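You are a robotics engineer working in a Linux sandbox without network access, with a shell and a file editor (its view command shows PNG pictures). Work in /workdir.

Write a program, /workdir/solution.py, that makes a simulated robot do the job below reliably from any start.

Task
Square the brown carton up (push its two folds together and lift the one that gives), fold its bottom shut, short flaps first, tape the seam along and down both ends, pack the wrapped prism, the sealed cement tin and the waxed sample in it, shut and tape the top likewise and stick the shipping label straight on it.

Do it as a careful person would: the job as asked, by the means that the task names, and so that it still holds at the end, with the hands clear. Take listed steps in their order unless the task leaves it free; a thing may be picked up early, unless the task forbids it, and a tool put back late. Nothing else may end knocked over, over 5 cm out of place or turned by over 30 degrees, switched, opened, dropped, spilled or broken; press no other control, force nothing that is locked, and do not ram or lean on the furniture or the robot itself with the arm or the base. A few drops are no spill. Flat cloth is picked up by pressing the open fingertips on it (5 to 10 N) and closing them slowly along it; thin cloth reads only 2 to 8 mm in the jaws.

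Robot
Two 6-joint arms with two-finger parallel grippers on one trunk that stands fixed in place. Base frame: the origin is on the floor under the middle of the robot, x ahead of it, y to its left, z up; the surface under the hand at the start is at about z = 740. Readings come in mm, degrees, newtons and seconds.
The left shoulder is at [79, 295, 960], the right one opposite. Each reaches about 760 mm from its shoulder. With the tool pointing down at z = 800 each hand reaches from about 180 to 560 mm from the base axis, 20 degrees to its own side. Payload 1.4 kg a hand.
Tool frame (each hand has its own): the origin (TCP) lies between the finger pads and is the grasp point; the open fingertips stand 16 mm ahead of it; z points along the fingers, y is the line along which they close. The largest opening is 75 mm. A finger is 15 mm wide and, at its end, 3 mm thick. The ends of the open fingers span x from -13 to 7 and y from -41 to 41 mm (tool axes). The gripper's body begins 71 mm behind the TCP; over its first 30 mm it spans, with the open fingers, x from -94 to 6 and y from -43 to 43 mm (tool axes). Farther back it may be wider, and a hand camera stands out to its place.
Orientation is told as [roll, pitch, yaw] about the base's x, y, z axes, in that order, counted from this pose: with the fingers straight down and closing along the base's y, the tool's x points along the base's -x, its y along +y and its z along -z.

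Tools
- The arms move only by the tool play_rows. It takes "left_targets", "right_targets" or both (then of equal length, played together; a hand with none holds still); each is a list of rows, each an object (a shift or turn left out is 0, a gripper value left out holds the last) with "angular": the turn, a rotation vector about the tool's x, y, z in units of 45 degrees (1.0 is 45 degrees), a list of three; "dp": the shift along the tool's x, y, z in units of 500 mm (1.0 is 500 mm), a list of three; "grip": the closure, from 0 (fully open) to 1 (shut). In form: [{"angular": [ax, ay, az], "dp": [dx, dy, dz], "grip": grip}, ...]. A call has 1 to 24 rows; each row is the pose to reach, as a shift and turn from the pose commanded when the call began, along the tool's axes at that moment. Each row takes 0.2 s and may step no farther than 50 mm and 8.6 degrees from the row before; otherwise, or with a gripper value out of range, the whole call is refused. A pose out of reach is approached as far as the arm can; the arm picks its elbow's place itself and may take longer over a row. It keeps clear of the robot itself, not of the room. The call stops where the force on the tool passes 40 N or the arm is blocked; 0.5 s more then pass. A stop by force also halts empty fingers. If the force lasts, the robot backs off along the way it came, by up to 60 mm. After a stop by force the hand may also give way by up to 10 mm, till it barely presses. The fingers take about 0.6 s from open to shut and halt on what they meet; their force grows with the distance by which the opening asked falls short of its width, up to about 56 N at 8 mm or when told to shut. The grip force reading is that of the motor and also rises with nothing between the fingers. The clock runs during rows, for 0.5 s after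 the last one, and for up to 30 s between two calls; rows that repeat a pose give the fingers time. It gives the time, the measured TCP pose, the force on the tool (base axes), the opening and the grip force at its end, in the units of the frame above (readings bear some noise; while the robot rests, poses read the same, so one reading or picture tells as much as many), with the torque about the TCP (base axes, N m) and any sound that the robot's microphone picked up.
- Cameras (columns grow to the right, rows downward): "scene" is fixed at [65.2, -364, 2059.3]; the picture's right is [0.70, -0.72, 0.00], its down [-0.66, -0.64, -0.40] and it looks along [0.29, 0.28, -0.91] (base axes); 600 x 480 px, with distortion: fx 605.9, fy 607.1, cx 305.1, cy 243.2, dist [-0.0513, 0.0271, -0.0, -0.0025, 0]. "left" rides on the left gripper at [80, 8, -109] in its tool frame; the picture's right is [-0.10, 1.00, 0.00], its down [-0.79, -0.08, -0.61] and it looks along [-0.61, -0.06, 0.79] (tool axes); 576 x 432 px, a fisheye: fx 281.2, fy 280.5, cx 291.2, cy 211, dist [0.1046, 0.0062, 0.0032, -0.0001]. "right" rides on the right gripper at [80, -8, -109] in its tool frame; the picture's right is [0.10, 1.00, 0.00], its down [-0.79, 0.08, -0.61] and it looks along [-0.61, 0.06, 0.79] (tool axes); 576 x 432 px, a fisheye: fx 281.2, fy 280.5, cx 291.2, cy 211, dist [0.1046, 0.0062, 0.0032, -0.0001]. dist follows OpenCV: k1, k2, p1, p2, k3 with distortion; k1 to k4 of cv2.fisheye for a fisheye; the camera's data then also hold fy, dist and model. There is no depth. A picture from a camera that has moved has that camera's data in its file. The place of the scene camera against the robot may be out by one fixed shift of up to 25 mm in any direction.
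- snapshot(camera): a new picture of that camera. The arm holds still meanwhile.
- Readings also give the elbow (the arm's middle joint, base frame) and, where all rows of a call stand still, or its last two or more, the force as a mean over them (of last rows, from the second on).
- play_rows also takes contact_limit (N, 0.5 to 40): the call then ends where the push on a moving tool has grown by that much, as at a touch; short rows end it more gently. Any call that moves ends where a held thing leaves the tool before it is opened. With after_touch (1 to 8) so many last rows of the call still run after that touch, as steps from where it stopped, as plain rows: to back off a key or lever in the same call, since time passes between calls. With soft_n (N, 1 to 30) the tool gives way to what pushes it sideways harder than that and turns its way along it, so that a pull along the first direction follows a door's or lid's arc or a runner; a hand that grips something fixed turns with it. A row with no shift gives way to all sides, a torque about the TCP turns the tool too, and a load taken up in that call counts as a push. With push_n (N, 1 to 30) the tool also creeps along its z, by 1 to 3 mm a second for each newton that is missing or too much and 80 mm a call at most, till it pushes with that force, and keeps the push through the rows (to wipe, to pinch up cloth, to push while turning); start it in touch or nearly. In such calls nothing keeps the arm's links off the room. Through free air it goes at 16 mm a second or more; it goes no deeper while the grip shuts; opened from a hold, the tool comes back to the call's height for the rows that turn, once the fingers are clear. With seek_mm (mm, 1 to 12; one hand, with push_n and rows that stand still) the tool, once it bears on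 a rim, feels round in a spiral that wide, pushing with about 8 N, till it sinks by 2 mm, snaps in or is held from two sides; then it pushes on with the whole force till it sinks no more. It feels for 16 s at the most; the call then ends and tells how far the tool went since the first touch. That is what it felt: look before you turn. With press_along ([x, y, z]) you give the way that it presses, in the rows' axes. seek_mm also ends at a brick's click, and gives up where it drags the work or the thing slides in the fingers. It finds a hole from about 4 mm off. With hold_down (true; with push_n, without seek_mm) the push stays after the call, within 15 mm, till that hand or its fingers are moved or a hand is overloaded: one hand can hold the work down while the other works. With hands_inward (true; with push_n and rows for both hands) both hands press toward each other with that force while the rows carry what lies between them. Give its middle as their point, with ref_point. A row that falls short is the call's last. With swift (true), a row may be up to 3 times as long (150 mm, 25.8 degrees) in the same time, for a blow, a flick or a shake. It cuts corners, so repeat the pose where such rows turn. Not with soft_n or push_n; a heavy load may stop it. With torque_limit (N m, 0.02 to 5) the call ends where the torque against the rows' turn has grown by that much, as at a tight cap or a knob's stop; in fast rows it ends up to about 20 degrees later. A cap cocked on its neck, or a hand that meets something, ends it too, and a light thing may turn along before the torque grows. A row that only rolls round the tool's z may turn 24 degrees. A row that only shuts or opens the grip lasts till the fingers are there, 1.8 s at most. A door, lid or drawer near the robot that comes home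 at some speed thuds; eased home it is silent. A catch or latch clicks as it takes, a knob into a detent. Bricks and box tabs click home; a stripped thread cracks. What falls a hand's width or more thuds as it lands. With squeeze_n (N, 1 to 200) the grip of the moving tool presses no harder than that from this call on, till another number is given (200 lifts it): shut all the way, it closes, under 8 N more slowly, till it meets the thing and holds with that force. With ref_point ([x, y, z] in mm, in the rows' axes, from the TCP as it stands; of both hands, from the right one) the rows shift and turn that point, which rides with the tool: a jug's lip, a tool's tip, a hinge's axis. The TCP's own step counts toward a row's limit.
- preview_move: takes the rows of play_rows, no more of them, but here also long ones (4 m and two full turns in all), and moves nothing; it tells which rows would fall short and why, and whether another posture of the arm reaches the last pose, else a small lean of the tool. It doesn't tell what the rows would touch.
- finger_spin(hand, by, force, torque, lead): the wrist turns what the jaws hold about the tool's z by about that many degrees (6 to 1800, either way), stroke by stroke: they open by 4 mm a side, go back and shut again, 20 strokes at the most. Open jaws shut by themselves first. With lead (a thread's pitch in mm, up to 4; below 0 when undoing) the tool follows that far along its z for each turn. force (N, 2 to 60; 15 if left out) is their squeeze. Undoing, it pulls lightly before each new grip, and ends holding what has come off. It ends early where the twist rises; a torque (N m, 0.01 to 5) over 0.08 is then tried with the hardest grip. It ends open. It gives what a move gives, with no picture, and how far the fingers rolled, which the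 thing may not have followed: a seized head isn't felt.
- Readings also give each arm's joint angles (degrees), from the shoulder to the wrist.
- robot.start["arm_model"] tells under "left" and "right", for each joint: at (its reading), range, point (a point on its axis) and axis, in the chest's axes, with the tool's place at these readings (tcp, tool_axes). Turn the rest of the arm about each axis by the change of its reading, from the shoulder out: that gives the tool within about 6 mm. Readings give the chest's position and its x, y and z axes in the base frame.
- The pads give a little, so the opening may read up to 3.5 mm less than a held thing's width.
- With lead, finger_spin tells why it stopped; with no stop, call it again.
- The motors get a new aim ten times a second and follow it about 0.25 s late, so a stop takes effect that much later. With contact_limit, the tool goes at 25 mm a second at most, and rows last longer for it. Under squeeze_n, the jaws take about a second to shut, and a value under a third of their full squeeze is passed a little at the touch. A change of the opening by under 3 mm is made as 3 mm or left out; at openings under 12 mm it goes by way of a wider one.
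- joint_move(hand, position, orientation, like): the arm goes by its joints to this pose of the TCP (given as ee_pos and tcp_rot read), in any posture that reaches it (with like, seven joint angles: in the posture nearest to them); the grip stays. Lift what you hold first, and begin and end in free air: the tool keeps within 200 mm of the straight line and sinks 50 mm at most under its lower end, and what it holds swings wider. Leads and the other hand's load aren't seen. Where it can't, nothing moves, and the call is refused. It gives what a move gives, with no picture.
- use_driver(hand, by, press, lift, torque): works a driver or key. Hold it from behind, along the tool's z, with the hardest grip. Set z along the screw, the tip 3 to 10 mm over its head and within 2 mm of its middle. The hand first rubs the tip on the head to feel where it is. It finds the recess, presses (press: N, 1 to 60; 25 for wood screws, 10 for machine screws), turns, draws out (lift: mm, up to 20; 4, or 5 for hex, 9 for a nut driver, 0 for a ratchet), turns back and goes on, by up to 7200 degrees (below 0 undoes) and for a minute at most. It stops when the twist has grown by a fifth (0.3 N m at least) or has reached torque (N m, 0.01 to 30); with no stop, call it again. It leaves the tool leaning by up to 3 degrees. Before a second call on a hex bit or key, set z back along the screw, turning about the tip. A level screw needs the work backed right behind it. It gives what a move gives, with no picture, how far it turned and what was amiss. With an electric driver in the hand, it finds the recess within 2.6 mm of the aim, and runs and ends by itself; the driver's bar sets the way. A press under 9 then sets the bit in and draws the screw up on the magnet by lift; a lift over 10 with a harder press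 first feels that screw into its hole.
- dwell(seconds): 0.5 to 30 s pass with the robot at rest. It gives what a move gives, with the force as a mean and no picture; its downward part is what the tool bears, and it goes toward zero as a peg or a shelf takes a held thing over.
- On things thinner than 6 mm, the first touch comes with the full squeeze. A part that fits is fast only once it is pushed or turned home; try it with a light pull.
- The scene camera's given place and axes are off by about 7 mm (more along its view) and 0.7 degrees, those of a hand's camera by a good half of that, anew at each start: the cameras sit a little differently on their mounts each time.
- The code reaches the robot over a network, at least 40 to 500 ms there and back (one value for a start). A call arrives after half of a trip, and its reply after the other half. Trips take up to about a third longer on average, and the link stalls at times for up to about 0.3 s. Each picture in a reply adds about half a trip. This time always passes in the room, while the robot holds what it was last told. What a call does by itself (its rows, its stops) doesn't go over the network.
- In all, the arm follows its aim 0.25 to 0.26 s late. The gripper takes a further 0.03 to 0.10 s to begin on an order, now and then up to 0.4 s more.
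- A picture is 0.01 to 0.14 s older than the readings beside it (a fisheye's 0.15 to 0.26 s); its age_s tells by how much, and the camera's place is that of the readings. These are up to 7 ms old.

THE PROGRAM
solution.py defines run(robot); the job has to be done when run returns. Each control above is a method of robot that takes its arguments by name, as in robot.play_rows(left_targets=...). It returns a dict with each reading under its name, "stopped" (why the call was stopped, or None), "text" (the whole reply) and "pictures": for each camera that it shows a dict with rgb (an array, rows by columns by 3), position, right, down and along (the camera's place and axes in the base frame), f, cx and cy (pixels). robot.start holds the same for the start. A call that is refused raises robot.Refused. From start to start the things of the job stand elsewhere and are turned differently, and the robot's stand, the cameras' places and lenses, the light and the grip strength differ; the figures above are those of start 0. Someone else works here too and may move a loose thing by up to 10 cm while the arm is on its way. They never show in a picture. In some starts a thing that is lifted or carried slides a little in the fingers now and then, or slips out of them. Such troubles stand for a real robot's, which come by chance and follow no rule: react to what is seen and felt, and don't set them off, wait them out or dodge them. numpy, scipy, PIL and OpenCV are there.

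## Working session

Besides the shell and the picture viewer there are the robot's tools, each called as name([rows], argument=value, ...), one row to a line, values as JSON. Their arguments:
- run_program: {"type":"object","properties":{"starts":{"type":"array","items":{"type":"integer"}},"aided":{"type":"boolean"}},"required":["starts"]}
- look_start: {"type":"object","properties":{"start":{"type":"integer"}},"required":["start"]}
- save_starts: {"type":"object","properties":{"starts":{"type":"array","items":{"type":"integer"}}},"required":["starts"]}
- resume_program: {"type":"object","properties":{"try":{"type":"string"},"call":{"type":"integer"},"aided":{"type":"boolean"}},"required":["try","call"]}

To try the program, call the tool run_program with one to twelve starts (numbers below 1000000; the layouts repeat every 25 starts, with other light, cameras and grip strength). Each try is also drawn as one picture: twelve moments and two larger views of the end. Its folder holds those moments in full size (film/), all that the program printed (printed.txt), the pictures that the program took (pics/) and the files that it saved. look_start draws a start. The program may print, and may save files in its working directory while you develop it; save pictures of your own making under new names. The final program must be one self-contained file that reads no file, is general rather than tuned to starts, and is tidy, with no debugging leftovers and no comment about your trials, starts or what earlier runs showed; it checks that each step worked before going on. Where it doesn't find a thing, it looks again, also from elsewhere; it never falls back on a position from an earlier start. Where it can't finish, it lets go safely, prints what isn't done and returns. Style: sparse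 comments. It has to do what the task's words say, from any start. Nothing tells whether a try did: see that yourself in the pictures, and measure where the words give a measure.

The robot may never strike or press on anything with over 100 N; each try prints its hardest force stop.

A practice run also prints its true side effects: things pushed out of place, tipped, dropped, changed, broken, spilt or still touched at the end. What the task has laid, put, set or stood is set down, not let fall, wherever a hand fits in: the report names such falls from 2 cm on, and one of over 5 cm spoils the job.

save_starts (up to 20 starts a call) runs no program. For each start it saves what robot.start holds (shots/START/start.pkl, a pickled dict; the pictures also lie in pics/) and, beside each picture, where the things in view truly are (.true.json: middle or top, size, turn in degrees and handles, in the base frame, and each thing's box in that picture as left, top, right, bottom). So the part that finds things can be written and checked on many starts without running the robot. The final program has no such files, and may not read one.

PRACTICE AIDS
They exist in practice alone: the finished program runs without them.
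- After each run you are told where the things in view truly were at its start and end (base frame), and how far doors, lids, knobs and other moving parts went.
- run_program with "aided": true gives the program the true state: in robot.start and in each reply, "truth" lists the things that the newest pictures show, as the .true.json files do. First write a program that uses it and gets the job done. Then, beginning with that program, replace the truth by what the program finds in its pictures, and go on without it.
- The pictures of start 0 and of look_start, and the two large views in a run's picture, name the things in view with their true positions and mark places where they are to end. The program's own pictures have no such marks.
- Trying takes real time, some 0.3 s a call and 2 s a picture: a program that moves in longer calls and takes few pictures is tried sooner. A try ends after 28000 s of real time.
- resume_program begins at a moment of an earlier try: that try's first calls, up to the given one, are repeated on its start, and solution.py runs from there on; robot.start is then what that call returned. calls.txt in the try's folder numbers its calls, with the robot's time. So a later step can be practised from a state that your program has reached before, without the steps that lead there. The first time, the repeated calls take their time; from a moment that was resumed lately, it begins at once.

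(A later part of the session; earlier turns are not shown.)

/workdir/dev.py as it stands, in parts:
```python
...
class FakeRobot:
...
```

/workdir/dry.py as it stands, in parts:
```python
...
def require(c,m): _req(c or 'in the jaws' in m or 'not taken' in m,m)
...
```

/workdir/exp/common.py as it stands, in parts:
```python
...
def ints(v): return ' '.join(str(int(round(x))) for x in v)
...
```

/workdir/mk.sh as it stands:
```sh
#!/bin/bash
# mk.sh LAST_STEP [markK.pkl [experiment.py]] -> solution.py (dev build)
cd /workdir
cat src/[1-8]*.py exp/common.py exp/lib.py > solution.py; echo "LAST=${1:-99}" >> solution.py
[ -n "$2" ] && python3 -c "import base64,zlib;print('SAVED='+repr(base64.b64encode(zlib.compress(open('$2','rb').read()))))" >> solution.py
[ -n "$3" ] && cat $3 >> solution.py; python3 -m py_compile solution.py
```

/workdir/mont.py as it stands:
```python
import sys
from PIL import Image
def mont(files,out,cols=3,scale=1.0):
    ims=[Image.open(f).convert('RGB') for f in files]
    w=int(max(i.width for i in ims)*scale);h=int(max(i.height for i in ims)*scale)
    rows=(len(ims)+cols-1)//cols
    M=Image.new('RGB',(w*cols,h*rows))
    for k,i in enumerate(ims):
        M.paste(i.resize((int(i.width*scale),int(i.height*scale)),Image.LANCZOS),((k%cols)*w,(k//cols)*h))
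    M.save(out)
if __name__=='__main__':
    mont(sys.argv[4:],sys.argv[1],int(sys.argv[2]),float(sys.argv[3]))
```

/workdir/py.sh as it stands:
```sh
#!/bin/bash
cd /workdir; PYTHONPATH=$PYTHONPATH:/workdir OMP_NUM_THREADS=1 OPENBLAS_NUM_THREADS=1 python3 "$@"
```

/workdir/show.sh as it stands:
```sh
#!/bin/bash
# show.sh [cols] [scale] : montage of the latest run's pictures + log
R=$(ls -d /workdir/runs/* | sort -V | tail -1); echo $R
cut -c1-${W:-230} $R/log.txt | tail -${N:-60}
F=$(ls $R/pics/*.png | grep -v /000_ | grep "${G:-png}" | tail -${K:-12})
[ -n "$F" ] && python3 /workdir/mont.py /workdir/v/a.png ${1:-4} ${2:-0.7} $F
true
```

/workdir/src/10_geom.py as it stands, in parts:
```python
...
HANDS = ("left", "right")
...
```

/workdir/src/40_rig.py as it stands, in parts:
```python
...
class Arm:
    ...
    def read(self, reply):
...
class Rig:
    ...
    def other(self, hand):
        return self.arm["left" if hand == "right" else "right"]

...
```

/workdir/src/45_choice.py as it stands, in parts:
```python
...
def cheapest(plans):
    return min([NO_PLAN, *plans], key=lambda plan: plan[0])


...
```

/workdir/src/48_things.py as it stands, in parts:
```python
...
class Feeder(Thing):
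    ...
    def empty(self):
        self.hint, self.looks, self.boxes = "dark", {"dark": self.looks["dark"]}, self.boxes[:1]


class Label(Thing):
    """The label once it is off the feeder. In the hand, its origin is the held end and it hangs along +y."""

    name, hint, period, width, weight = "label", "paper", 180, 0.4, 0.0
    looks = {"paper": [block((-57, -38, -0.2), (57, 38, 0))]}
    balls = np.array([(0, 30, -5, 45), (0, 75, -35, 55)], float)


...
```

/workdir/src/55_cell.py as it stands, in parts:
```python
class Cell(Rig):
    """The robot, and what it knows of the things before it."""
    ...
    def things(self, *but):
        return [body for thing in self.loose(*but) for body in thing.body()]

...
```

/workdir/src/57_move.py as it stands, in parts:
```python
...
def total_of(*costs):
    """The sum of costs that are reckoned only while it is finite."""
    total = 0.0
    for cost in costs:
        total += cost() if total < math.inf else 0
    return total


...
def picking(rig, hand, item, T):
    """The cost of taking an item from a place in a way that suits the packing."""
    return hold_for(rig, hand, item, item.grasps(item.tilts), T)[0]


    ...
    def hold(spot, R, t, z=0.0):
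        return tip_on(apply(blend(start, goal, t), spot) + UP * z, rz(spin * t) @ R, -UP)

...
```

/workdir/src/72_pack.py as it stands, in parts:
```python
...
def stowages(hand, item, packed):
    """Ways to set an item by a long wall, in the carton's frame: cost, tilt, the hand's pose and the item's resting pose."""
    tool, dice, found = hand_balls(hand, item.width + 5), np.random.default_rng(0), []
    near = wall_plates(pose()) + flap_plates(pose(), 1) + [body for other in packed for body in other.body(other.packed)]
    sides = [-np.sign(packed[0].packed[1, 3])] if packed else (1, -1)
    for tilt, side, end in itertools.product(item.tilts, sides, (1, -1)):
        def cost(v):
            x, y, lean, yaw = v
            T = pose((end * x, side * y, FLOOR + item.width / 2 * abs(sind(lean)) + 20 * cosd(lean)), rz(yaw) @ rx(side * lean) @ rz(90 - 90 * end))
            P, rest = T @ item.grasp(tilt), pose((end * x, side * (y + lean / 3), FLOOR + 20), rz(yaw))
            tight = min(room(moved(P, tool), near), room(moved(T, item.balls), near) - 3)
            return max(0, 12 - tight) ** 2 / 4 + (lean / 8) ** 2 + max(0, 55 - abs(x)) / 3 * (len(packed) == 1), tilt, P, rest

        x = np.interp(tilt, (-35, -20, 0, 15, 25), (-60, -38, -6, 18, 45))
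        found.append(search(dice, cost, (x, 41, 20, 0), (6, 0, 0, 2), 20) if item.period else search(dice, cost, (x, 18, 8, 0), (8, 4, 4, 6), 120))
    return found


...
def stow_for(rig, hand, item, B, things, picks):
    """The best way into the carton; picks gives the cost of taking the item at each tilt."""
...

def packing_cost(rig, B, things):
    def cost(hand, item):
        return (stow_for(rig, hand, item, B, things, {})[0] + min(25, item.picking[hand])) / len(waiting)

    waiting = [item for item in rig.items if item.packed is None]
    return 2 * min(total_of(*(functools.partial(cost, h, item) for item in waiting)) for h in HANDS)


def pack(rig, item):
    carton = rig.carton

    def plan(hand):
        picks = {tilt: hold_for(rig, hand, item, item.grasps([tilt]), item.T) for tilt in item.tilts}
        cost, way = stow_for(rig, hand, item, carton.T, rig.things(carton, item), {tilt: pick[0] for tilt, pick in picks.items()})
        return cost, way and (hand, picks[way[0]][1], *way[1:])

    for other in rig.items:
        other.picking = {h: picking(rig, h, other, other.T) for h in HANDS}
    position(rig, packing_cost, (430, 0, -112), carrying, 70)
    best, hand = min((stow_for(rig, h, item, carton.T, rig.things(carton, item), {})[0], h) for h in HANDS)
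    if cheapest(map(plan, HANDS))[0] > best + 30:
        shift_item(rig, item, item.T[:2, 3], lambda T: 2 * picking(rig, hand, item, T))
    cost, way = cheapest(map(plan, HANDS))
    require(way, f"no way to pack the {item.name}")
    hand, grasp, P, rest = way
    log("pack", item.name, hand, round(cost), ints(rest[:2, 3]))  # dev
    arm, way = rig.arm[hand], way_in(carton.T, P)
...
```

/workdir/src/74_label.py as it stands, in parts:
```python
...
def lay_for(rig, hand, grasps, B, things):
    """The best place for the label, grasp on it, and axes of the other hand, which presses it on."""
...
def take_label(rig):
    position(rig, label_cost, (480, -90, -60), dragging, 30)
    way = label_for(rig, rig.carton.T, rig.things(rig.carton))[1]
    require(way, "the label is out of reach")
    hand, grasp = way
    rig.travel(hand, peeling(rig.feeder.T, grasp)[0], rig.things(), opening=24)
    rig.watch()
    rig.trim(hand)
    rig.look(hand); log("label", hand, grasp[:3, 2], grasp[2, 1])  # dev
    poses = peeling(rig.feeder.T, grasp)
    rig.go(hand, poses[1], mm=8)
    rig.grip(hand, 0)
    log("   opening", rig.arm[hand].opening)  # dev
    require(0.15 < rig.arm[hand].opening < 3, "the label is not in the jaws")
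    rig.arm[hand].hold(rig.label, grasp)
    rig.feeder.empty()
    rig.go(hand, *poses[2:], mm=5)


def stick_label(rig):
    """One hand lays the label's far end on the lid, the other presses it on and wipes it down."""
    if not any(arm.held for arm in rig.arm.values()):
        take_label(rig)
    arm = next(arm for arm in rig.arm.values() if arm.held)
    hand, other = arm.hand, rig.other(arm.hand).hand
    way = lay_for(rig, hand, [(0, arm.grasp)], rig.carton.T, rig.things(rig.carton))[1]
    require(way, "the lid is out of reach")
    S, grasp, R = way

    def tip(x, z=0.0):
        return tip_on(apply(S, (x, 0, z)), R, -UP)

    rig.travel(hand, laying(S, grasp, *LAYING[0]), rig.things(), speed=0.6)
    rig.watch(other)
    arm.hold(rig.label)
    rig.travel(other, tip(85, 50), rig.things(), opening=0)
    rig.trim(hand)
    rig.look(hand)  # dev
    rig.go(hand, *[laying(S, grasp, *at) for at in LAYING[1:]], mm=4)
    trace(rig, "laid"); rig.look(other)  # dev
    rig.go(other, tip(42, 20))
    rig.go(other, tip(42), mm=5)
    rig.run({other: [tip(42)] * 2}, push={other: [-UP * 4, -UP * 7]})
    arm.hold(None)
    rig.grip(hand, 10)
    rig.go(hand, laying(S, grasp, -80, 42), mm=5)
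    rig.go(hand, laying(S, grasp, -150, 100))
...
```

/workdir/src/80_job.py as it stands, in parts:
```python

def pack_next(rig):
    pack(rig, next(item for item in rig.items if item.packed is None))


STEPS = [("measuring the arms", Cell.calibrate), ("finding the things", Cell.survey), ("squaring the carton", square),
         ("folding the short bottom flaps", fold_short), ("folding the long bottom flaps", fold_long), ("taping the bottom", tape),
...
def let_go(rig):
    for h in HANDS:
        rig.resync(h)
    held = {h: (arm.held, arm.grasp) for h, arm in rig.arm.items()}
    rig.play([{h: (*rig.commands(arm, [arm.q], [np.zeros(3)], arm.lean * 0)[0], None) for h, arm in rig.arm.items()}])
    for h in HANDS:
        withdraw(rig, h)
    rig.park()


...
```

```bash
cd /workdir && cat src/70_tape.py; ls runs | tail -3; cat exp/drypatch.py; df -h /workdir | tail -1
```

```text
ROLLER, ROLLER_RADIUS = vec(236, -35, 0), 12.0
END, TAIL = HALF[0] + ROLLER_RADIUS, 60.0
GUN_TILTS = (0, 8, 15, 22)


class Stroke:
    """The gun's way over the seam. A step is the roller's x and z, the gun's slope, and its push along x and z."""

    def __init__(self, rig, B, grasp):
        self.rig, self.arm, self.grasp = rig, rig.arm["right"], grasp
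        self.S = B @ pose((0, 0, LID), rz(180))
        self.step = vec(-END - 30, -TAIL, 92, 0, 0)

    def gun(self, x, z, slope):
        R = np.column_stack([(-cosd(slope), 0, -sind(slope)), (-sind(slope), 0, cosd(slope)), (0, 1, 0)])
        return self.S @ place((x, 0, z), R, ROLLER)

    def hand(self, x, z, slope):
        return self.gun(x, z, slope) @ self.grasp

    def wrench(self, step):
        force = self.S[:3, 0] * step[3] + UP * step[4]
        return np.r_[force, np.cross(apply(self.gun(*step[:3]), ROLLER) - self.hand(*step[:3])[:3, 3], force) / 1000]

    def roller(self):
        return apply(inv(self.S) @ self.arm.now @ inv(self.grasp), ROLLER)

    def learn(self, off):
        """Takes note that the roller truly lies so far from where it is reckoned."""
        self.grasp = pose(-(self.grasp @ inv(self.arm.now) @ self.S)[:3, :3] @ off) @ self.grasp

    def go(self, *keys, mm=7.0, rest=1):
        """Gives the number of times that the tape was heard coming off the roll."""
        steps, rips = [], self.rig.heard.count("rip")
        for key in map(np.array, keys):
            d = key - self.step
            steps += list(np.linspace(self.step, key, 1 + max(1, math.ceil(max(norm(d[:2]) / mm, abs(d[2]) / 3, norm(d[3:]) / 2))))[1:])
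            self.step = key
        self.rig.run({"right": [self.hand(*s[:3]) for s in steps]}, push={"right": [self.wrench(s) for s in steps]}, rest=rest)
        log("   gun", ints(self.step), "at", ints(self.roller()), "F", ints(self.arm.force @ self.S[:3, :3]))  # dev
        return self.rig.heard.count("rip") - rips

    def bulk(self, *keys):
        return [Balls(np.vstack([self.arm.bulk(self.arm.solve(self.hand(*key))[0], Gun.width).balls, moved(self.gun(*key), Gun.balls)]))
                for key in keys]


def stroke_for(rig, B, things):
    """The best tilt of the hand on the gun for taping the carton there."""
    keys = [(-END - 30, -TAIL, 92), (-END, -TAIL, 92), (-END, 12, 92), (-55, 12, 85), (15, 12, 63), (85, 12, 42),
            (END, 10, 36), (END, -TAIL, 36), (END, -TAIL, 60), (END + 25, -TAIL, 60)]
    strokes = [(abs(tilt - 8) / 8, Stroke(rig, B, Gun.grasp(tilt))) for tilt in GUN_TILTS]
    tight = min(room(moved(strokes[0][1].gun(*key), Gun.balls), things) for key in keys)
    options = [(cost + max(0, 30 - tight) / 2, [s.hand(*key) for key in keys], s.grasp) for cost, s in strokes if tight > 8]
    return choose(rig, "right", options, things + [carton_body(B, top=LID)], Gun.width)


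def steadying(rig, stroke, things):
    """Where the left hand can wait for the gun to pass, and then hold the carton down."""
    S, left, dice = stroke.S, rig.arm["left"], rig.dice()
    passing = stroke.bulk((-55, 12, 85), (-10, 12, 72), (35, 12, 58))
    ending = stroke.bulk((85, 12, 42), (END, -TAIL, 36), (END + 20, -TAIL, 60))
    body = [Box(S, (-HALF[0], -HALF[1], -200), (HALF[0], HALF[1], 0))]

    def options():
        for _ in range(150):
            R = leaning(dice, unit(S[:3, 1] * 0.4 - UP), 30)
            x, y = dice.uniform((-20, -55), (30, -25))
            T = tip_on(apply(S, (x, y, 0)), R, -UP)
            wait = shifted(T, UP * 25 + S[:3, 1] * (-105 - y))
            q, spare = left.solve(wait)
            if spare > 2 and room(left.balls(q, 0), passing) > 20:
                yield 10 * (1 + R[2, 2]) - x / 15 - y / 8, [wait, (T, body)], (wait, T)
    return choose(rig, "left", options(), things + ending, 0, clear=30, least=12)


def taping_cost(rig, B, things):
    """With the bottom, that takes in steadying the light carton and turning it over afterwards."""
    things = rig.things(rig.carton, rig.gun, *rig.items)
    cost, grasp = stroke_for(rig, B, things)
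    bottom = [lambda: steadying(rig, Stroke(rig, B, grasp), things)[0] / 2, lambda: tipping_cost(rig, B, things) / 2]
    return total_of(lambda: cost, lambda: pin_for(rig, B, things)[0], *bottom * (rig.carton.lower == OPEN))


def turn_gun(rig, goal):
    """Slides the gun on the table."""
    grasp = hold_for(rig, "right", rig.gun, Gun.grasps(), rig.gun.T, goal)[1]
    require(grasp is not None, "the tape gun is out of reach")
    take(rig, "right", rig.gun, grasp)
    set_down(rig, "right", goal)
    rig.find(rig.gun, [rig.look("scene"), rig.look("right")])


def ready_gun(rig, grasp):
    """Turns the gun till the wrist can take it as the taping needs."""
    gun = rig.gun

    def cost(T):
        return hold_for(rig, "right", gun, [(0, grasp)], T, turned(T, rz(-5), T[:3, 3]))[0]

    for patience in (12, 30):
        if cost(gun.T) > patience:
            there, goal = find_place(rig, gun, (*gun.T[:2, 3], heading(gun.T) + 30), (25, 25, 12), lambda T: footing(rig, gun, T),
                                     lambda T: total_of(lambda: 2 * cost(T), lambda: hold_for(rig, "right", gun, Gun.grasps(), gun.T, T)[0]))
            log("gun", where(gun.T), round(min(999, cost(gun.T))), "to", goal is not None and where(goal), round(min(there, 999)))  # dev
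            if goal is not None and cost(goal) + 6 < cost(gun.T):
                turn_gun(rig, goal)
    require(hold_for(rig, "right", gun, [(0, grasp)], gun.T)[0] < math.inf, "the tape gun cannot be taken")


def return_gun(rig):
    gun = rig.gun

    def astray():
        return norm(apply(gun.T, gun.middle) - apply(gun.home, gun.middle)) > 22 or not close(gun, gun.home, 35, 15)

    if astray():
        turn_gun(rig, gun.home)
    require(not astray(), "the tape gun is not back in its place")


def tape(rig):
    """Shuts the long flaps and runs the gun up one end, along the seam and down the other end."""
    carton, right = rig.carton, rig.arm["right"]
    position(rig, taping_cost, taping_place(carton), dragging if carton.upper == SHUT else carrying, 70)
    B, things = carton.T, rig.things(carton, rig.gun)
    grasp, pin = stroke_for(rig, B, things)[1], pin_for(rig, B, things)[1]
    require(grasp is not None and pin, "the seam is out of reach")
    steady = steadying(rig, Stroke(rig, B, grasp), things)[1] if carton.lower == OPEN else None
    ready_gun(rig, grasp)
    take(rig, "right", rig.gun, grasp)
    rig.go("right", shifted(right.goal, UP * 90), mm=12)
    rig.travel("left", pin(40, 25), rig.things(), opening=75)
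    rig.watch("left")
    rig.trim("left")
    pin_flaps(rig, pin)
    trace(rig, f"pin {ints(apply(inv(B) @ rig.arm['left'].now, TIP))}")  # dev
    run_seam(rig, Stroke(rig, B, right.grasp), things + [carton_body(B, top=LID)], steady)
    bring_over(rig, "right", rig.gun.T)
    set_down(rig, "right", rig.gun.T)
    require(taped(carton, rig.review()), "there is no tape on the seam")


def taping_place(carton):
    return (450, -100, -30) if carton.lower == OPEN else (495, -170, -65)


def run_seam(rig, stroke, things, steady):
    left = rig.arm["left"]
    rig.travel("right", stroke.hand(*stroke.step[:3]), things, speed=0.7)
    rig.look("right")  # dev
    stroke.go((-END, -TAIL, 92, 0, 0), (-END, -TAIL, 92, 6, 0), rest=3)
    stroke.learn(vec(-END - stroke.roller()[0], 0, 0))
    rips = stroke.go((-END, -TAIL, 92, 6, 0), (-END, -8, 92, 6, 1), (-END, 2, 92, 3, 1), (-END + 6, 13, 91, 1, 0), (-98, 13, 90, 0.5, 0), mm=5)
    stroke.go((-92, 12, 90, 0.5, -4), (-85, 12, 89, 0.5, -7), (-42, 12, 83, 0.5, -7))
    rig.carton.fold(SHUT)
    trace(rig, "on")  # dev
    rig.run({"left": [left.aim] * 3}, push={"left": [-UP * 12, -UP * 6, UP * 0]})
    rig.go("left", shifted(left.goal, UP * 25 + stroke.S[:3, 0] * 20))
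    rig.travel("left", steady[0] if steady else PARK["left"], things, opening=0 if steady else 75)
    stroke.go((90, 12, 42, 0.5, -7))
    if steady:
        rig.go("left", shifted(steady[1], UP * 20))
        rig.go("left", steady[1], mm=7)
        rig.run({"left": [steady[1]] * 4}, push={"left": [-UP * force for force in (4, 8, 13, 18)]})
    trace(rig, "held")  # dev
    give = 3 if steady else 12
    stroke.go((106, 12, 38, 0.5, -6), (114, 13, 36, 0, 0), (END, 10, 36, 0, 0), (END + 2, -12, 36, 0, 0), mm=5)
    more = stroke.go((END, -14, 36, -5, 0)) + stroke.go((END - give / 2, 8 - TAIL, 36, -6, -1), (END - give, -TAIL, 36, -6, -1), mm=5)
    more += stroke.go((END - give, -TAIL, 60, -4.5, 0))
    stroke.go((END - give, -TAIL, 60, 0, 0), (END + 25, -TAIL, 60, 0, 0))
    trace(rig, f"cut {rips} {more}")  # dev
    if steady:
        rig.run({"left": [steady[1]] * 3}, push={"left": [-UP * 12, -UP * 6, UP * 0]})
        rig.go("left", shifted(steady[1], UP * 20), steady[0])
        rig.park("left")
    require(rips and more, "the tape has not taken on an end of the carton")


def taped(carton, views):
    return True
100_start20
101_start20
102_start20
/dev/vda        252G  3.4G   78G   5% /
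```

```bash
cd /workdir && python3 - <<'E'
import re
p='src/74_label.py'; s=open(p).read()
s=s.replace("""    rig.arm[hand].hold(rig.label, grasp)
    rig.feeder.empty()""","""    rig.arm[hand].hold(rig.label, grasp)
    rig.label.grasp = grasp
    rig.feeder.empty()""")
s=s.replace("""    way = lay_for(rig, hand, [(0, arm.grasp)], rig.carton.T, rig.things(rig.carton))[1]
    require(way, "the lid is out of reach")
""","""    arm.hold(rig.label)
    way = lay_for(rig, hand, [(0, rig.label.grasp)], rig.carton.T, rig.things(rig.carton))[1]
    arm.hold(rig.label, rig.label.grasp)
    require(way, "the lid is out of reach")
""")
open(p,'w').write(s)
p='src/48_things.py'; s=open(p).read()
s=s.replace("""    name, hint, period, width, weight = "label", "paper", 180, 0.4, 0.0""","""    name, hint, period, width, weight, grasp = "label", "paper", 180, 0.4, 0.0, None""")
open(p,'w').write(s)
E
cat > /tmp/t1.py <<'E'
exec(open('/workdir/dev.py').read())
rig=Cell(FakeRobot(20))
P,A,B=rig.items
def show(h,it,packed):
    f=stowages(h,it,packed)
    for c,t,T,r in f: print(h,it.name[:6],round(c),t,ints(r[:2,3]),end=' | ')
    print(); return min(f,key=lambda x:x[0])
for h in ['left']:
    b=show(h,P,()); P.packed=b[3]
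    b=show(h,A,(P,)); A.packed=b[3]
    b=show(h,B,(P,A))
    show(h,A,())
E
./py.sh /tmp/t1.py; sed -n 1,200p old/src2/72_pack.py | head -70
```

```text
left wrappe 20 0 -6 48 | left wrappe 20 0 6 48 | left wrappe 20 0 -6 -48 | left wrappe 20 0 6 -48 | left wrappe 19 8 5 48 | left wrappe 19 8 -8 48 | left wrappe 19 8 4 -48 | left wrappe 19 8 -14 -48 | left wrappe 17 15 14 48 | left wrappe 23 15 -14 48 | left wrappe 17 15 20 -48 | left wrappe 17 15 -21 -48 | 
left sealed 30 -40 -56 -18 | left sealed 11 -40 72 -25 | left sealed 12 20 56 -15 | left sealed 28 20 -33 -20 | 
left waxed  21 -40 -61 -19 | left waxed  55 -40 15 -41 | left waxed  17 20 14 -18 | left waxed  14 20 -29 -18 | 
left sealed 0 -40 -68 1 | left sealed 0 -40 66 9 | left sealed 0 -40 -68 -8 | left sealed 1 -40 59 -19 | left sealed 0 20 38 9 | left sealed 1 20 -27 15 | left sealed 0 20 39 -8 | left sealed 0 20 -34 -7 | 


FLOOR = -LID + 2 * CARD + 0.5


def picks(rig, hand, item, grasp, things, T=None):
    """The best way round for taking the item, or for setting it down at T."""
    T = item.T if T is None else T
    poses = [T @ pose(R=rz(turn)) @ grasp for turn in range(0, 360, 15 if item.round else 180)]
    return choose(rig, hand, [(abs(rig.arm[hand].solve(P)[0][5]) / 60, [shifted(P, UP * 60), P], P) for P in poses], things, item.width + 20, least=4)


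def stowing(rig, hand, item, tilt, B, side, end, inside):
    """The best pose for an item by one long wall of the carton, held at this tilt with the camera toward one end."""
    arm, grasp, tool = rig.arm[hand], item.grasp(tilt), hand_balls(hand, item.width + 5)
    near = wall_plates(B) + flap_plates(B, 1) + inside

    def cost(v):
        x, y, lean, yaw = v
        T = B @ pose((end * x, side * y, FLOOR + item.width / 2 * abs(sind(lean)) + 20 * cosd(lean)),
                     rz(yaw) @ rx(side * lean) @ rz(90 - 90 * end))
        tight = min(room(moved(T @ grasp, tool), near), room(moved(T, item.balls()), near) - 3)
        awkward = max(strain(*arm.solve(shifted(T @ grasp, UP * z))) for z in (0, 190))
        rest = pose((end * x, side * (y + lean / 3), FLOOR + 20), rz(yaw))
        return max(0, 12 - tight) ** 2 / 4 + (lean / 8) ** 2 + awkward, (T @ grasp, rest)

    x = np.interp(tilt, (-35, -20, 0, 15, 25), (-60, -38, -6, 18, 45))
    if item.round:
        return search(rig.rng, cost, (x, 18, 8, 0), (8, 4, 4, 6), 70)
    return search(rig.rng, cost, (x, 41, 20, 0), (6, 0, 0, 2), 15)


def take(rig, hand, item, grasp, P, things):
    arm = rig.arm[hand]
    rig.travel(hand, shifted(P, UP * 60), things + [item.body()], opening=item.width + 20)
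    rig.go(hand, P, mm=12)
    rig.grip(hand, 0)
    log(item.name, "opening", arm.opening)  # dev
    arm.load, arm.weight = moved(inv(grasp), item.balls() + (0, 0, 0, 6)), (item.weight, inv(grasp)[:3, 3])
    rig.go(hand, shifted(P, UP * 60), mm=12)


def pack(rig, B, item, items, things):
    packed = [other for other in items if other.packed is not None]
    things = things + [other.body() for other in items if other.packed is None and other is not item]
    around = things + [carton_body(B, LID)]
    plans = []
    inside = [other.body(B @ other.packed) for other in packed]
    for hand, tilt in itertools.product(HANDS, (-40, 20) if item.round else (0, 8, 15)):
        a, P = picks(rig, hand, item, item.grasp(tilt), around)
        for side, end in itertools.product([-np.sign(packed[0].packed[1, 3])] if packed else (1, -1), (1, -1) * (P is not None)):
            b, stow = stowing(rig, hand, item, tilt, B, side, end, inside)
            plans.append((a + b, hand, tilt, P, stow))
    log(item.name, [(round(p[0]), p[1], p[2], ints(p[4][1][:2, 3])) for p in sorted(plans, key=lambda plan: plan[0])[:4]])  # dev
    cost, hand, tilt, P, stow = min(plans, key=lambda plan: plan[0])
    if cost == math.inf:
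        raise Trouble(f"no way to pack the {item.name}")
    arm = rig.arm[hand]
    take(rig, hand, item, item.grasp(tilt), P, around)
    entry = shifted(stow[0], -B[:3, 1] * apply(inv(B) @ stow[0], (0, 0, -45))[1] * 0.8)
    rig.travel(hand, shifted(entry, UP * 195), around, speed=0.7)
    rig.trim(hand)
    log("above", arm.force, (arm.now - arm.goal)[:3, 3]); rig.look(hand); log(tr(item.name), (arm.now @ inv(item.grasp(tilt)))[:3, 3])  # dev
    rig.go(hand, shifted(entry, UP * 75), shifted(stow[0], UP * 50), mm=15)
    log("in", arm.force, (arm.now - arm.goal)[:3, 3])  # dev
    rig.go(hand, stow[0], mm=7, rest=2)
    log("down", arm.force, (arm.now - arm.goal)[:3, 3]); trace(rig); rig.look(hand); log(tr(item.name))  # dev
    arm.load = arm.weight = None
    rig.grip(hand, item.width + 9)
    rig.go(hand, stow[0] @ pose((0, 0, -25)), shifted(stow[0] @ pose((0, 0, -25)), UP * 175), mm=12)
```

```bash
cd /workdir && python3 - <<'E'
p='src/72_pack.py'; s=open(p).read()
s=s.replace("""(8, 4, 4, 6), 120))
    return found
""","""(8, 4, 4, 6), 120))
    return [(cost - cheapest(found)[0], *way) for cost, *way in found]
""")
s=s.replace("""def packing_cost(rig, B, things):
    def cost(hand, item):
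        return (stow_for(rig, hand, item, B, things, {})[0] + min(25, item.picking[hand])) / len(waiting)

    waiting = [item for item in rig.items if item.packed is None]
    return 2 * min(total_of(*(functools.partial(cost, h, item) for item in waiting)) for h in HANDS)


def pack(rig, item):
    carton = rig.carton

""","""def pack(rig):
    \"\"\"Packs the next item.\"\"\"
    waiting = {item: {h: min(25, picking(rig, h, item, item.T)) for h in HANDS} for item in rig.items if item.packed is None}
    carton, item = rig.carton, next(iter(waiting))

    def packing_cost(rig, B, things):
        def cost(hand, item):
            return (stow_for(rig, hand, item, B, things, {})[0] + waiting[item][hand]) / len(waiting)

        return 2 * min(total_of(*(functools.partial(cost, h, item) for item in waiting)) for h in HANDS)

""")
s=s.replace("""    for other in rig.items:
        other.picking = {h: picking(rig, h, other, other.T) for h in HANDS}
""","")
open(p,'w').write(s)
p='src/80_job.py'; s=open(p).read()
s=s.replace("""def pack_next(rig):
    pack(rig, next(item for item in rig.items if item.packed is None))


""","").replace("pack_next","pack")
s=s.replace("""    held = {h: (arm.held, arm.grasp) for h, arm in rig.arm.items()}
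""","")
open(p,'w').write(s)
E
./py.sh dry.py -v 20
```

```text
position squaring_cost (463 -23 -74) here 999
   goal (440 -50 -82) 10
position squaring_cost (441 -48 -82) here 8
== 2 squaring the carton 3s
position short_cost (437 -45 818 z->-171) here 999
   goal (435 -30 -82) 6
   stand left 20 -52 77 111 [ 0.7  0.  -0.7] 8
position short_cost (433 -28 -82) here 2
== 3 folding the short bottom flaps 6s
position closing_cost (434 -28 -81) here 999
   goal (468 -100 -24) 28
position closing_cost (466 -100 -25) here 25
== 4 folding the long bottom flaps 7s
position taping_cost (465 -101 -25) here 21
gun (619 -433 5) 999 to (551 -433 59) 24
== 5 taping the bottom 2s
position tipping_cost (464 -97 -24) here 12
== 6 turning the carton over 1s
position packing_cost (470 -109 854 z->156) here 999
   goal (417 0 -96) 20
   stand right 0 53 -77 112 [-0.5  0.  -0.9] 4
position packing_cost (416 1 -96) here 16
pack wrapped prism left 9 6 48
== 7 packing the prism 4s
position packing_cost (422 -3 -96) here 68
shift sealed cement tin left (476 202 -155) to (365 214 -145) 0
pack sealed cement tin right 14 -61 -14
== 8 packing the tin 1s
position packing_cost (429 -1 -95) here 64
pack waxed sample left 32 58 -24
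== 9 packing the sample 1s
position short_cost (427 -6 -95) here 4
== 10 folding the short top flaps 0s
position closing_cost (427 -9 -96) here 999
   goal (477 -142 -57) 37
position closing_cost (477 -145 -57) here 34
== 11 folding the long top flaps 3s
position taping_cost (479 -142 -57) here 10
== 12 taping the top 1s
== 13 putting the tape gun back 0s
position label_cost (476 -140 -58) here 999
   goal (480 -90 -38) 27
position label_cost (483 -93 -37) here 22
label left [0.8 0.6 0. ] -1.0
== 14 sticking the label on 5s
20 (441 -48 -82)8 (433 -28 -82)2 (466 -100 -25)25 G (416 1 -96)16 S (427 -6 -95)4 (477 -145 -57)34 (483 -93 -37)22 32s 771s
```

```bash
cd /workdir && ./mk.sh 99 && wc solution.py
```

```text
  2625  15974 120244 solution.py
```

```bash
cd /workdir && (./py.sh dry.py 0 1 2 4 5 8 9 10 11 12 14 16 18 19 21 22 23 24 3 13 > /tmp/dry1.txt 2>&1 &)
```

```text
(no output)
```

run_program(starts=[20], aided=true)

```text
start 20: the program ran to its end; ended at 527 s after 298 calls; force stops 1, the hardest at 40 N; side effects: none; picture: runs/103_start20/film.png
truly, at the start (base frame, mm): brown carton middle [463.0, -23.0, 742.0], turned -74.0 degrees; wrapped prism middle [385.0, 274.0, 760.0], turned -79.0 degrees; brown carton inside top [420.0, -35.0, 818.0], turned -74.0 degrees; sealed cement tin middle [476.0, 202.0, 760.0], turned -155.0 degrees; waxed sample middle [526.0, 292.0, 760.0], turned -165.0 degrees; shipping label middle [624.0, 200.0, 815.0], turned -95.0 degrees; brown carton left bottom flap middle [371.0, -13.0, 748.0], turned to 0.0 degrees (shut 90.0, open 0.0); brown carton front bottom flap middle [377.0, -48.0, 742.0], turned to 0.0 degrees (shut 90.0, open 0.0); brown carton left wall middle [453.0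, 11.0, 748.0], turned to 2.0 degrees (shut 90.0, open 0.0); brown carton back bottom flap middle [419.0, -191.0, 751.0], turned to 0.0 degrees (shut 90.0, open 0.0); brown carton back wall middle [505.0, -167.0, 751.0], turned to 178.0 degrees (shut 90.0, open 0.0); brown carton left top flap middle [534.0, 35.0, 748.0], turned to 0.0 degrees (shut 90.0, open 0.0); brown carton front top flap middle [548.0, 2.0, 742.0], turned to 0.0 degrees (shut 90.0, open 0.0); label feeder middle [650.0, 198.0, 777.0], turned -95.0 degrees; brown carton back top flap middle [590.0, -142.0, 751.0], turned to 0.0 degrees (shut 90.0, open 0.0)
truly, at the end (base frame, mm): brown carton middle [345.0, -31.0, 866.0], turned -83.0 degrees; wrapped prism middle [385.0, 274.0, 760.0], turned -79.0 degrees; brown carton inside top [421.0, -21.0, 911.0], turned -83.0 degrees; sealed cement tin middle [476.0, 202.0, 760.0], turned -155.0 degrees; waxed sample middle [526.0, 292.0, 760.0], turned -165.0 degrees; shipping label middle [624.0, 200.0, 815.0], turned -95.0 degrees; brown carton left wall middle [408.0, 89.0, 866.0], turned to 89.2 degrees (shut 90.0, open 0.0); brown carton right wall middle [435.0, -133.0, 866.0], turned to 89.2 degrees (shut 90.0, open 0.0); brown carton right bottom flap middle [431.0, -95.0, 914.0], turned to 88.1 degrees (shut 90.0, open 0.0); brown carton left bottom flap middle [412.0, 51.0, 914.0], turned to 88.4 degrees (shut 90.0, open 0.0); brown carton left top flap middle [408.0, 89.0, 782.0], turned to 0.0 degrees (shut 90.0, open 0.0); brown carton right top flap middle [435.0, -133.0, 782.0], turned to -0.0 degrees (shut 90.0, open 0.0); brown carton front bottom flap middle [345.0, -31.0, 955.0], turned to 0.0 degrees (shut 90.0, open 0.0)
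truly, parts that move: brown carton left bottom flap turns from 90 (shut) to 0 (open) degrees: 0 at the start, 0 to 145.6 on the way, 88.4 at the end; brown carton front bottom flap turns from 90 (shut) to 0 (open) degrees: 0 at the start, 0 to 0 on the way, 0 at the end; brown carton left wall turns from 90 (shut) to 0 (open) degrees: 2 at the start, 2 to 135 on the way, 89.2 at the end; brown carton back bottom flap turns from 90 (shut) to 0 (open) degrees: 0 at the start, -3.5 to 0 on the way, -1.4 at the end; brown carton back wall turns from 90 (shut) to 0 (open) degrees: 178 at the start, 45 to 178 on the way, 90.8 at the end; brown carton left top flap turns from 90 (shut) to 0 (open) degrees: 0 at the start, 0 to 0 on the way, 0 at the end; brown carton front top flap turns from 90 (shut) to 0 (open) degrees: 0 at the start, 0 to 2.2 on the way, -0 at the end; brown carton back top flap turns from 90 (shut) to 0 (open) degrees: 0 at the start, 0 to 1.7 on the way, 1.4 at the end
setback: the carton has not come square
setback: stopped in row 16 (left hand): the force on the tool passed its limit at 40 N (the readings are from after the stop); the commanded pose is now the measured one
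setback: the carton has not come square
setback: a short flap has not stayed down
setback: a short flap has not stayed down
setback: row 1 steps farther than a row can; nothing moved
setback: a short flap has not stayed down
```

```bash
cd /workdir; G=xx N=100 W=170 ./show.sh; cat /tmp/dry1.txt
```

```text
/workdir/runs/103_start20
== 0 measuring the arms #0 t0 cpu0
    saw 6 carton 0.97 (471 -2 -75) err -18 14 0 -1
    saw 35 carton 0.97 (471 -2 -75) err -18 14 0 -1
misfit 0.41
== 1 finding the things #35 t67 cpu4
== 2 squaring the carton #39 t70 cpu6
position squaring_cost (463 -25 -74) here 999
   goal (440 -42 -82) 7
position squaring_cost (446 -38 -81) here 4
   pushed #62 th 2 off 4 -1 0 rot 0 0 1 0 0 0 0/0 0 - 0
   swing 87 -20 -3 -9 #65 th 2 off 8 -1 0 rot 0 0 1 0 0 0 0/- 0 0 0
   swing 95 -6 5 -14 #67 th 2 off 8 -1 0 rot 0 0 1 - 0 0 0/0 0 0 0
   swing 147 7 -3 -17 #72 th 2 off 8 -1 0 rot 0 0 1 0 0 0 0/- 0 0 0
   swing 88 -1 -1 -2 #75 th 2 off 8 -1 0 rot 0 0 1 0 0 0 0/0 - 0 0
TROUBLE 80 the carton has not come square ['square']
position squaring_cost (446 -49 -80) here 7
!! 97 ['stopped in row 16 (left hand): the force on the tool passed its limit at 40 N (the readings are from after the stop); the commande']
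TROUBLE 97 stopped in row 16 (left hand): the force on the tool passed its limit at 40 N (the readings are from after the stop); the commanded pose is now the measured on
position squaring_cost (448 -65 -80) here 12
   goal (440 -42 -82) 7
position squaring_cost (442 -39 -82) here 5
   pushed #129 th 2 off -3 -2 0 rot 0 0 1 0 0 0 0/- 0 0 0
   swing 87 -17 0 -11 #132 th 2 off -1 -2 0 rot 0 0 1 0 0 0 0/- 0 0 0
   swing 95 -3 6 -27 #134 th 2 off 0 -1 0 rot 0 0 1 0 0 0 0/- 0 0 0
   swing 147 13 -3 -25 #139 th 2 off 0 -1 0 rot 0 0 1 0 0 0 0/- 0 0 0
   swing 88 3 -2 -6 #142 th 2 off 0 -1 0 rot 0 0 1 0 0 0 0/- 0 0 0
TROUBLE 147 the carton has not come square ['square']
position squaring_cost (441 -41 -82) here 5
   pushed #166 th 12 off -17 -4 0 rot 0 0 1 0 0 0 0/- 0 0 0
   swing 87 -12 0 -1 #169 th 91 off -15 -6 0 rot 0 0 0 0 0 0 0/0 0 - 0
   swing 95 -10 0 -3 #171 th 99 off -15 -6 0 rot 0 0 0 0 0 0 0/0 0 - 0
   swing 147 18 4 23 #176 th 135 off -12 -5 0 rot 0 0 1 0 0 0 0/- 0 - 0
   swing 88 1 -1 0 #179 th 94 off 4 -5 0 rot 0 0 0 0 0 0 0/0 0 - 0
== 3 folding the short bottom flaps #184 t324 cpu17 th 92 0 0 - 0/0 0 - -
position short_cost (437 -45 818 z->-173) here 999
   goal (422 -22 -84) 5
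   stand left 20 -2 77 111 [ 0.7  0.  -0.7] 7
   raised #190 th 91 off -3 23 -30 rot -12 0 0 0 0 0 0/0 0 - 0
   stood #195 th 90 off -28 52 14 rot -89 -1 0 0 0 0 -2/0 0 1 0
position short_cost (422 -23 -83) here 2
   in [3, 3] #215 th 89 off -1 0 0 rot 0 0 -1 138 139 0 -1/0 0 - 2
   flap 0 80 16 12.0
   flap 1 80 26 19.0
TROUBLE 222 a short flap has not stayed down ['fold_short']
position short_cost (422 -25 -83) here 1
   in [4, 2] #243 th 89 off -3 0 0 rot 0 0 0 144 144 0 -1/0 0 0 -
   flap 0 80 17 13.0
   flap 1 80 26 19.0
TROUBLE 250 a short flap has not stayed down ['fold_short']
    saw 257 waxed sample 0.51 (529 290 -90) err -3 2 0 0
position short_cost (422 -25 -83) here 2
TROUBLE 262 row 1 steps farther than a row can; nothing moved ['fold_short', 'trim', 'play', 'call', 'call']
position short_cost (422 -25 -83) here 1
   in [6, 2] #287 th 89 off -3 0 0 rot 0 0 0 145 146 0 -1/0 0 0 -
   flap 0 80 18 14.0
   flap 1 80 26 19.0
TROUBLE 294 a short flap has not stayed down ['fold_short']
FAILED folding the short bottom flaps
0 S S (392 -76 -74)26 (408 -56 -82)2 (442 -128 -30)23 G (380 -27 -106)12 FAIL 8 no room for the sealed cement tin ['pack', 'shift_item'] 24s 
1 FAIL 2 no place for the carton is in reach ['square', 'position'] 4s 
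2 S (428 -76 -81)5 (422 -62 -83)2 (445 -128 -31)23 S (400 -19 -107)21 S (416 26 -90)2 (489 -199 -64)10 G (492 -201 -66)12 34s 
4 FAIL 2 no room for the sealed cement tin ['square', 'position', 'make_room', 'shift_item'] 3s 
5 S S (421 -95 -84)10 !go_both/fold_short-6 (405 -88 -97)4 (428 -131 -29)31 G S (422 -5 -101)28 FAIL 8 no room for the sealed cement tin ['pack', 'shift_item'] 26s 
8 FAIL 2 no room for the wrapped prism ['square', 'position', 'make_room', 'shift_item'] 4s 
9 S (400 -124 -77)2 (385 -113 -90)2 (445 -131 -31)25 G S (391 18 -94)6 S (386 22 -96)2 (481 -198 -65)10 (469 -146 -85)50 39s 
10 S (438 -70 -84)2 (407 -38 -82)2 (452 -112 -23)25 G (398 -9 -100)17 S (396 -11 -100)5 (492 -181 -57)10 (496 -183 -61)7 28s 
11 FAIL 2 no place for the carton is in reach ['square', 'position'] 3s 
12 S S (345 -73 -96)3 (333 -31 -90)2 (413 -167 -30)28 G (344 -27 -104)7 S (357 -27 -107)2 (442 -225 -66)12 (482 -253 -58)6 40s 
14 S S (438 -126 -93)6 (437 -31 -81)2 (444 -132 -30)23 G (421 20 -96)9 FAIL 8 no room for the sealed cement tin ['pack', 'shift_item'] 23s 
16 (418 -18 -84)0 (418 -12 -82)2 (443 -125 -30)22 G (399 0 -97)7 S (402 7 -100)2 (524 -112 -78)15 (464 -40 -39)34 37s 
18 S S S (405 -97 -91)0 (367 -24 -92)2 (418 -159 -32)24 G (396 1 -96)12 FAIL 8 no room for the sealed cement tin ['pack', 'shift_item'] 27s 
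19 S (459 -38 -99)3 (420 -28 -98)2 (443 -125 -29)20 G (400 6 -96)6 S (410 13 -97)2 (523 -114 -80)16 !go/stick_label-6 (524 -109 -80)24 29s 
21 S (371 -150 -82)72 (413 -113 -82)3 (433 -128 -26)22 G S (372 17 -88)8 S (367 25 -85)2 (491 -204 -58)10 FAIL 14 no place for the carton is in reach ['stick_label', 'take_label', 'position'] 38s 
22 (404 -39 -91)9 (411 -33 -82)2 (453 -104 -27)21 G (405 -27 -100)18 S (413 18 -91)2 (534 -89 -78)18 FAIL 14 no place for the carton is in reach ['stick_label', 'take_label', 'position'] 38s 
23 S (431 -77 -84)5 (436 -29 -80)2 (443 -121 -31)25 G (409 29 -96)13 FAIL 8 no room for the sealed cement tin ['pack', 'shift_item'] 24s 
24 S (372 -73 -76)5 FAIL 3 no place for the carton is in reach ['fold_short', 'position'] 18s 
```

```bash
cd /workdir; ls runs/103_start20 runs/103_start20/film; sed -n 52,66p runs/103_start20/calls.txt | cut -c1-150; ls runs/103_start20/pics | sed -n 20,50p | tr '\n' ' '; grep -n "def square" -A48 old/src1/*.py | cut -d- -f3- | cut -c1-190 | head -70
```

```text
runs/103_start20:
calls.txt
film
film.png
log.txt
mark0.pkl
mark1.pkl
mark2.pkl
mark3.pkl
pics
printed.txt
solution.py
views.z

runs/103_start20/film:
00_0s.png
01_53s.png
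02_107s.png
03_140s.png
04_227s.png
05_276s.png
06_324s.png
07_357s.png
08_415s.png
09_456s.png
10_511s.png
11_527s.png
52 100.4 s play_rows
53 100.5 s snapshot
54 100.7 s snapshot
55 100.8 s snapshot
56 102.2 s play_rows
57 103.2 s play_rows
58 105.2 s play_rows
59 106.6 s play_rows
60 108.9 s play_rows
61 112.7 s play_rows
62 112.8 s snapshot
63 116.3 s play_rows
64 119.5 s play_rows
65 119.7 s snapshot
66 121.2 s play_rows
018_left.png 021_left.json 021_left.png 023_left.json 023_left.png 027_right.json 027_right.png 030_right.json 030_right.png 034_right.json 034_right.png 036_right.json 036_right.png 039_right.json 039_right.png 042_right.json 042_right.png 044_scene.json 044_scene.png 046_scene.json 046_scene.png 047_left.json 047_left.png 048_right.json 048_right.png 052_scene.json 052_scene.png 053_left.json 053_left.png 054_right.json 054_right.png 
```

```bash
cd /workdir && grep -ln "def prod" old/* old/*/* exp/* runs/053_start20/solution.py 2>/dev/null; grep -A52 "^def prod" runs/053_start20/solution.py | cut -c1-200; cat runs/053_start20/log.txt | tail -12 | cut -c1-200; for r in runs/02[3-9]* runs/03[0-6]* runs/05[0-3]*; do echo $r $(grep -c . $r/log.txt); done | tr '\n' ' '
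```

```text
3 t4 l [ 301 430 1000] e[ 0.7 -0.4 -0.1]/0.3 F[-3 -1 -1] o74.9 g0 | r [ 299 -430 1000] e[-1.1 0.3 -0.5]/0.4 F[-2 2 -1] o74.9 g0 
4 snap scene Kb=0 Kw=178 [463.0, -23.0, 742.0] -74.0 0
res 0.491788035832991 [array([ 0.3,  0.5,  0.2,  5.1, -1.9, -1.6,  1.4,  2.4, -0.1,  0.3, -0.3,  0.2,  2.4,  0.1, -3.1, -0.7,  0.4, -0. ]), array([-0.7,  0.5,  0.3, -1.1, -0.8, -1. , -1.3,  0.4,  1.2,
[439. -71. 740.] -91.32197565953699
opened at 18
box [441.1   0.3 796.6] yaw -92.7 spin -90.0 tip 0.5 th 135.0
box [438.2 -65.  818.5] yaw -92.3 spin -90.0 tip -0.2 th 85.4
MARK over 69
runs/023_start3 7 runs/024_start3 5 runs/025_start3 35 runs/026_start3 15 runs/027_start3 17 runs/028_start3 19 runs/029_start3 36 runs/030_start3 14 runs/031_start3 14 runs/032_start3 13 runs/033_start3 27 runs/034_start3 5 runs/035_start3 4 runs/036_start28 12 runs/036_start53 12 runs/050_start28 20 runs/051_start28 6 runs/052_start20 14 runs/053_start20 8 
```

```bash
cd /workdir && cat crop.py | head -20; python3 mont.py v/a.png 2 1.0 runs/103_start20/pics/053_left.png runs/103_start20/pics/054_right.png runs/103_start20/pics/061_scene.png runs/103_start20/film/02_107s.png
```

```text
import sys
from PIL import Image
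# crop.py out size cols file:x0,y0,w ...
out=sys.argv[1]; S=int(sys.argv[2]); cols=int(sys.argv[3]); ims=[]
for a in sys.argv[4:]:
    f,b=a.rsplit(':',1); x,y,w=map(int,b.split(','))
    ims.append(Image.open(f).convert('RGB').crop((x,y,x+w,y+w)).resize((S,S),Image.BICUBIC))
M=Image.new('RGB',(S*cols,S*((len(ims)+cols-1)//cols)))
for k,i in enumerate(ims): M.paste(i,((k%cols)*S,(k//cols)*S))
M.save(out)Traceback (most recent call last):
  File "/workdir/mont.py", line 12, in <module>
    mont(sys.argv[4:],sys.argv[1],int(sys.argv[2]),float(sys.argv[3]))
    ~~~~^^^^^^^^^^^^^^^^^^^^^^^^^^^^^^^^^^^^^^^^^^^^^^^^^^^^^^^^^^^^^^
  File "/workdir/mont.py", line 4, in mont
    ims=[Image.open(f).convert('RGB') for f in files]
         ~~~~~~~~~~^^^
    fp = builtins.open(filename, "rb")
FileNotFoundError: [Errno 2] No such file or directory: 'runs/103_start20/pics/061_scene.png'
```

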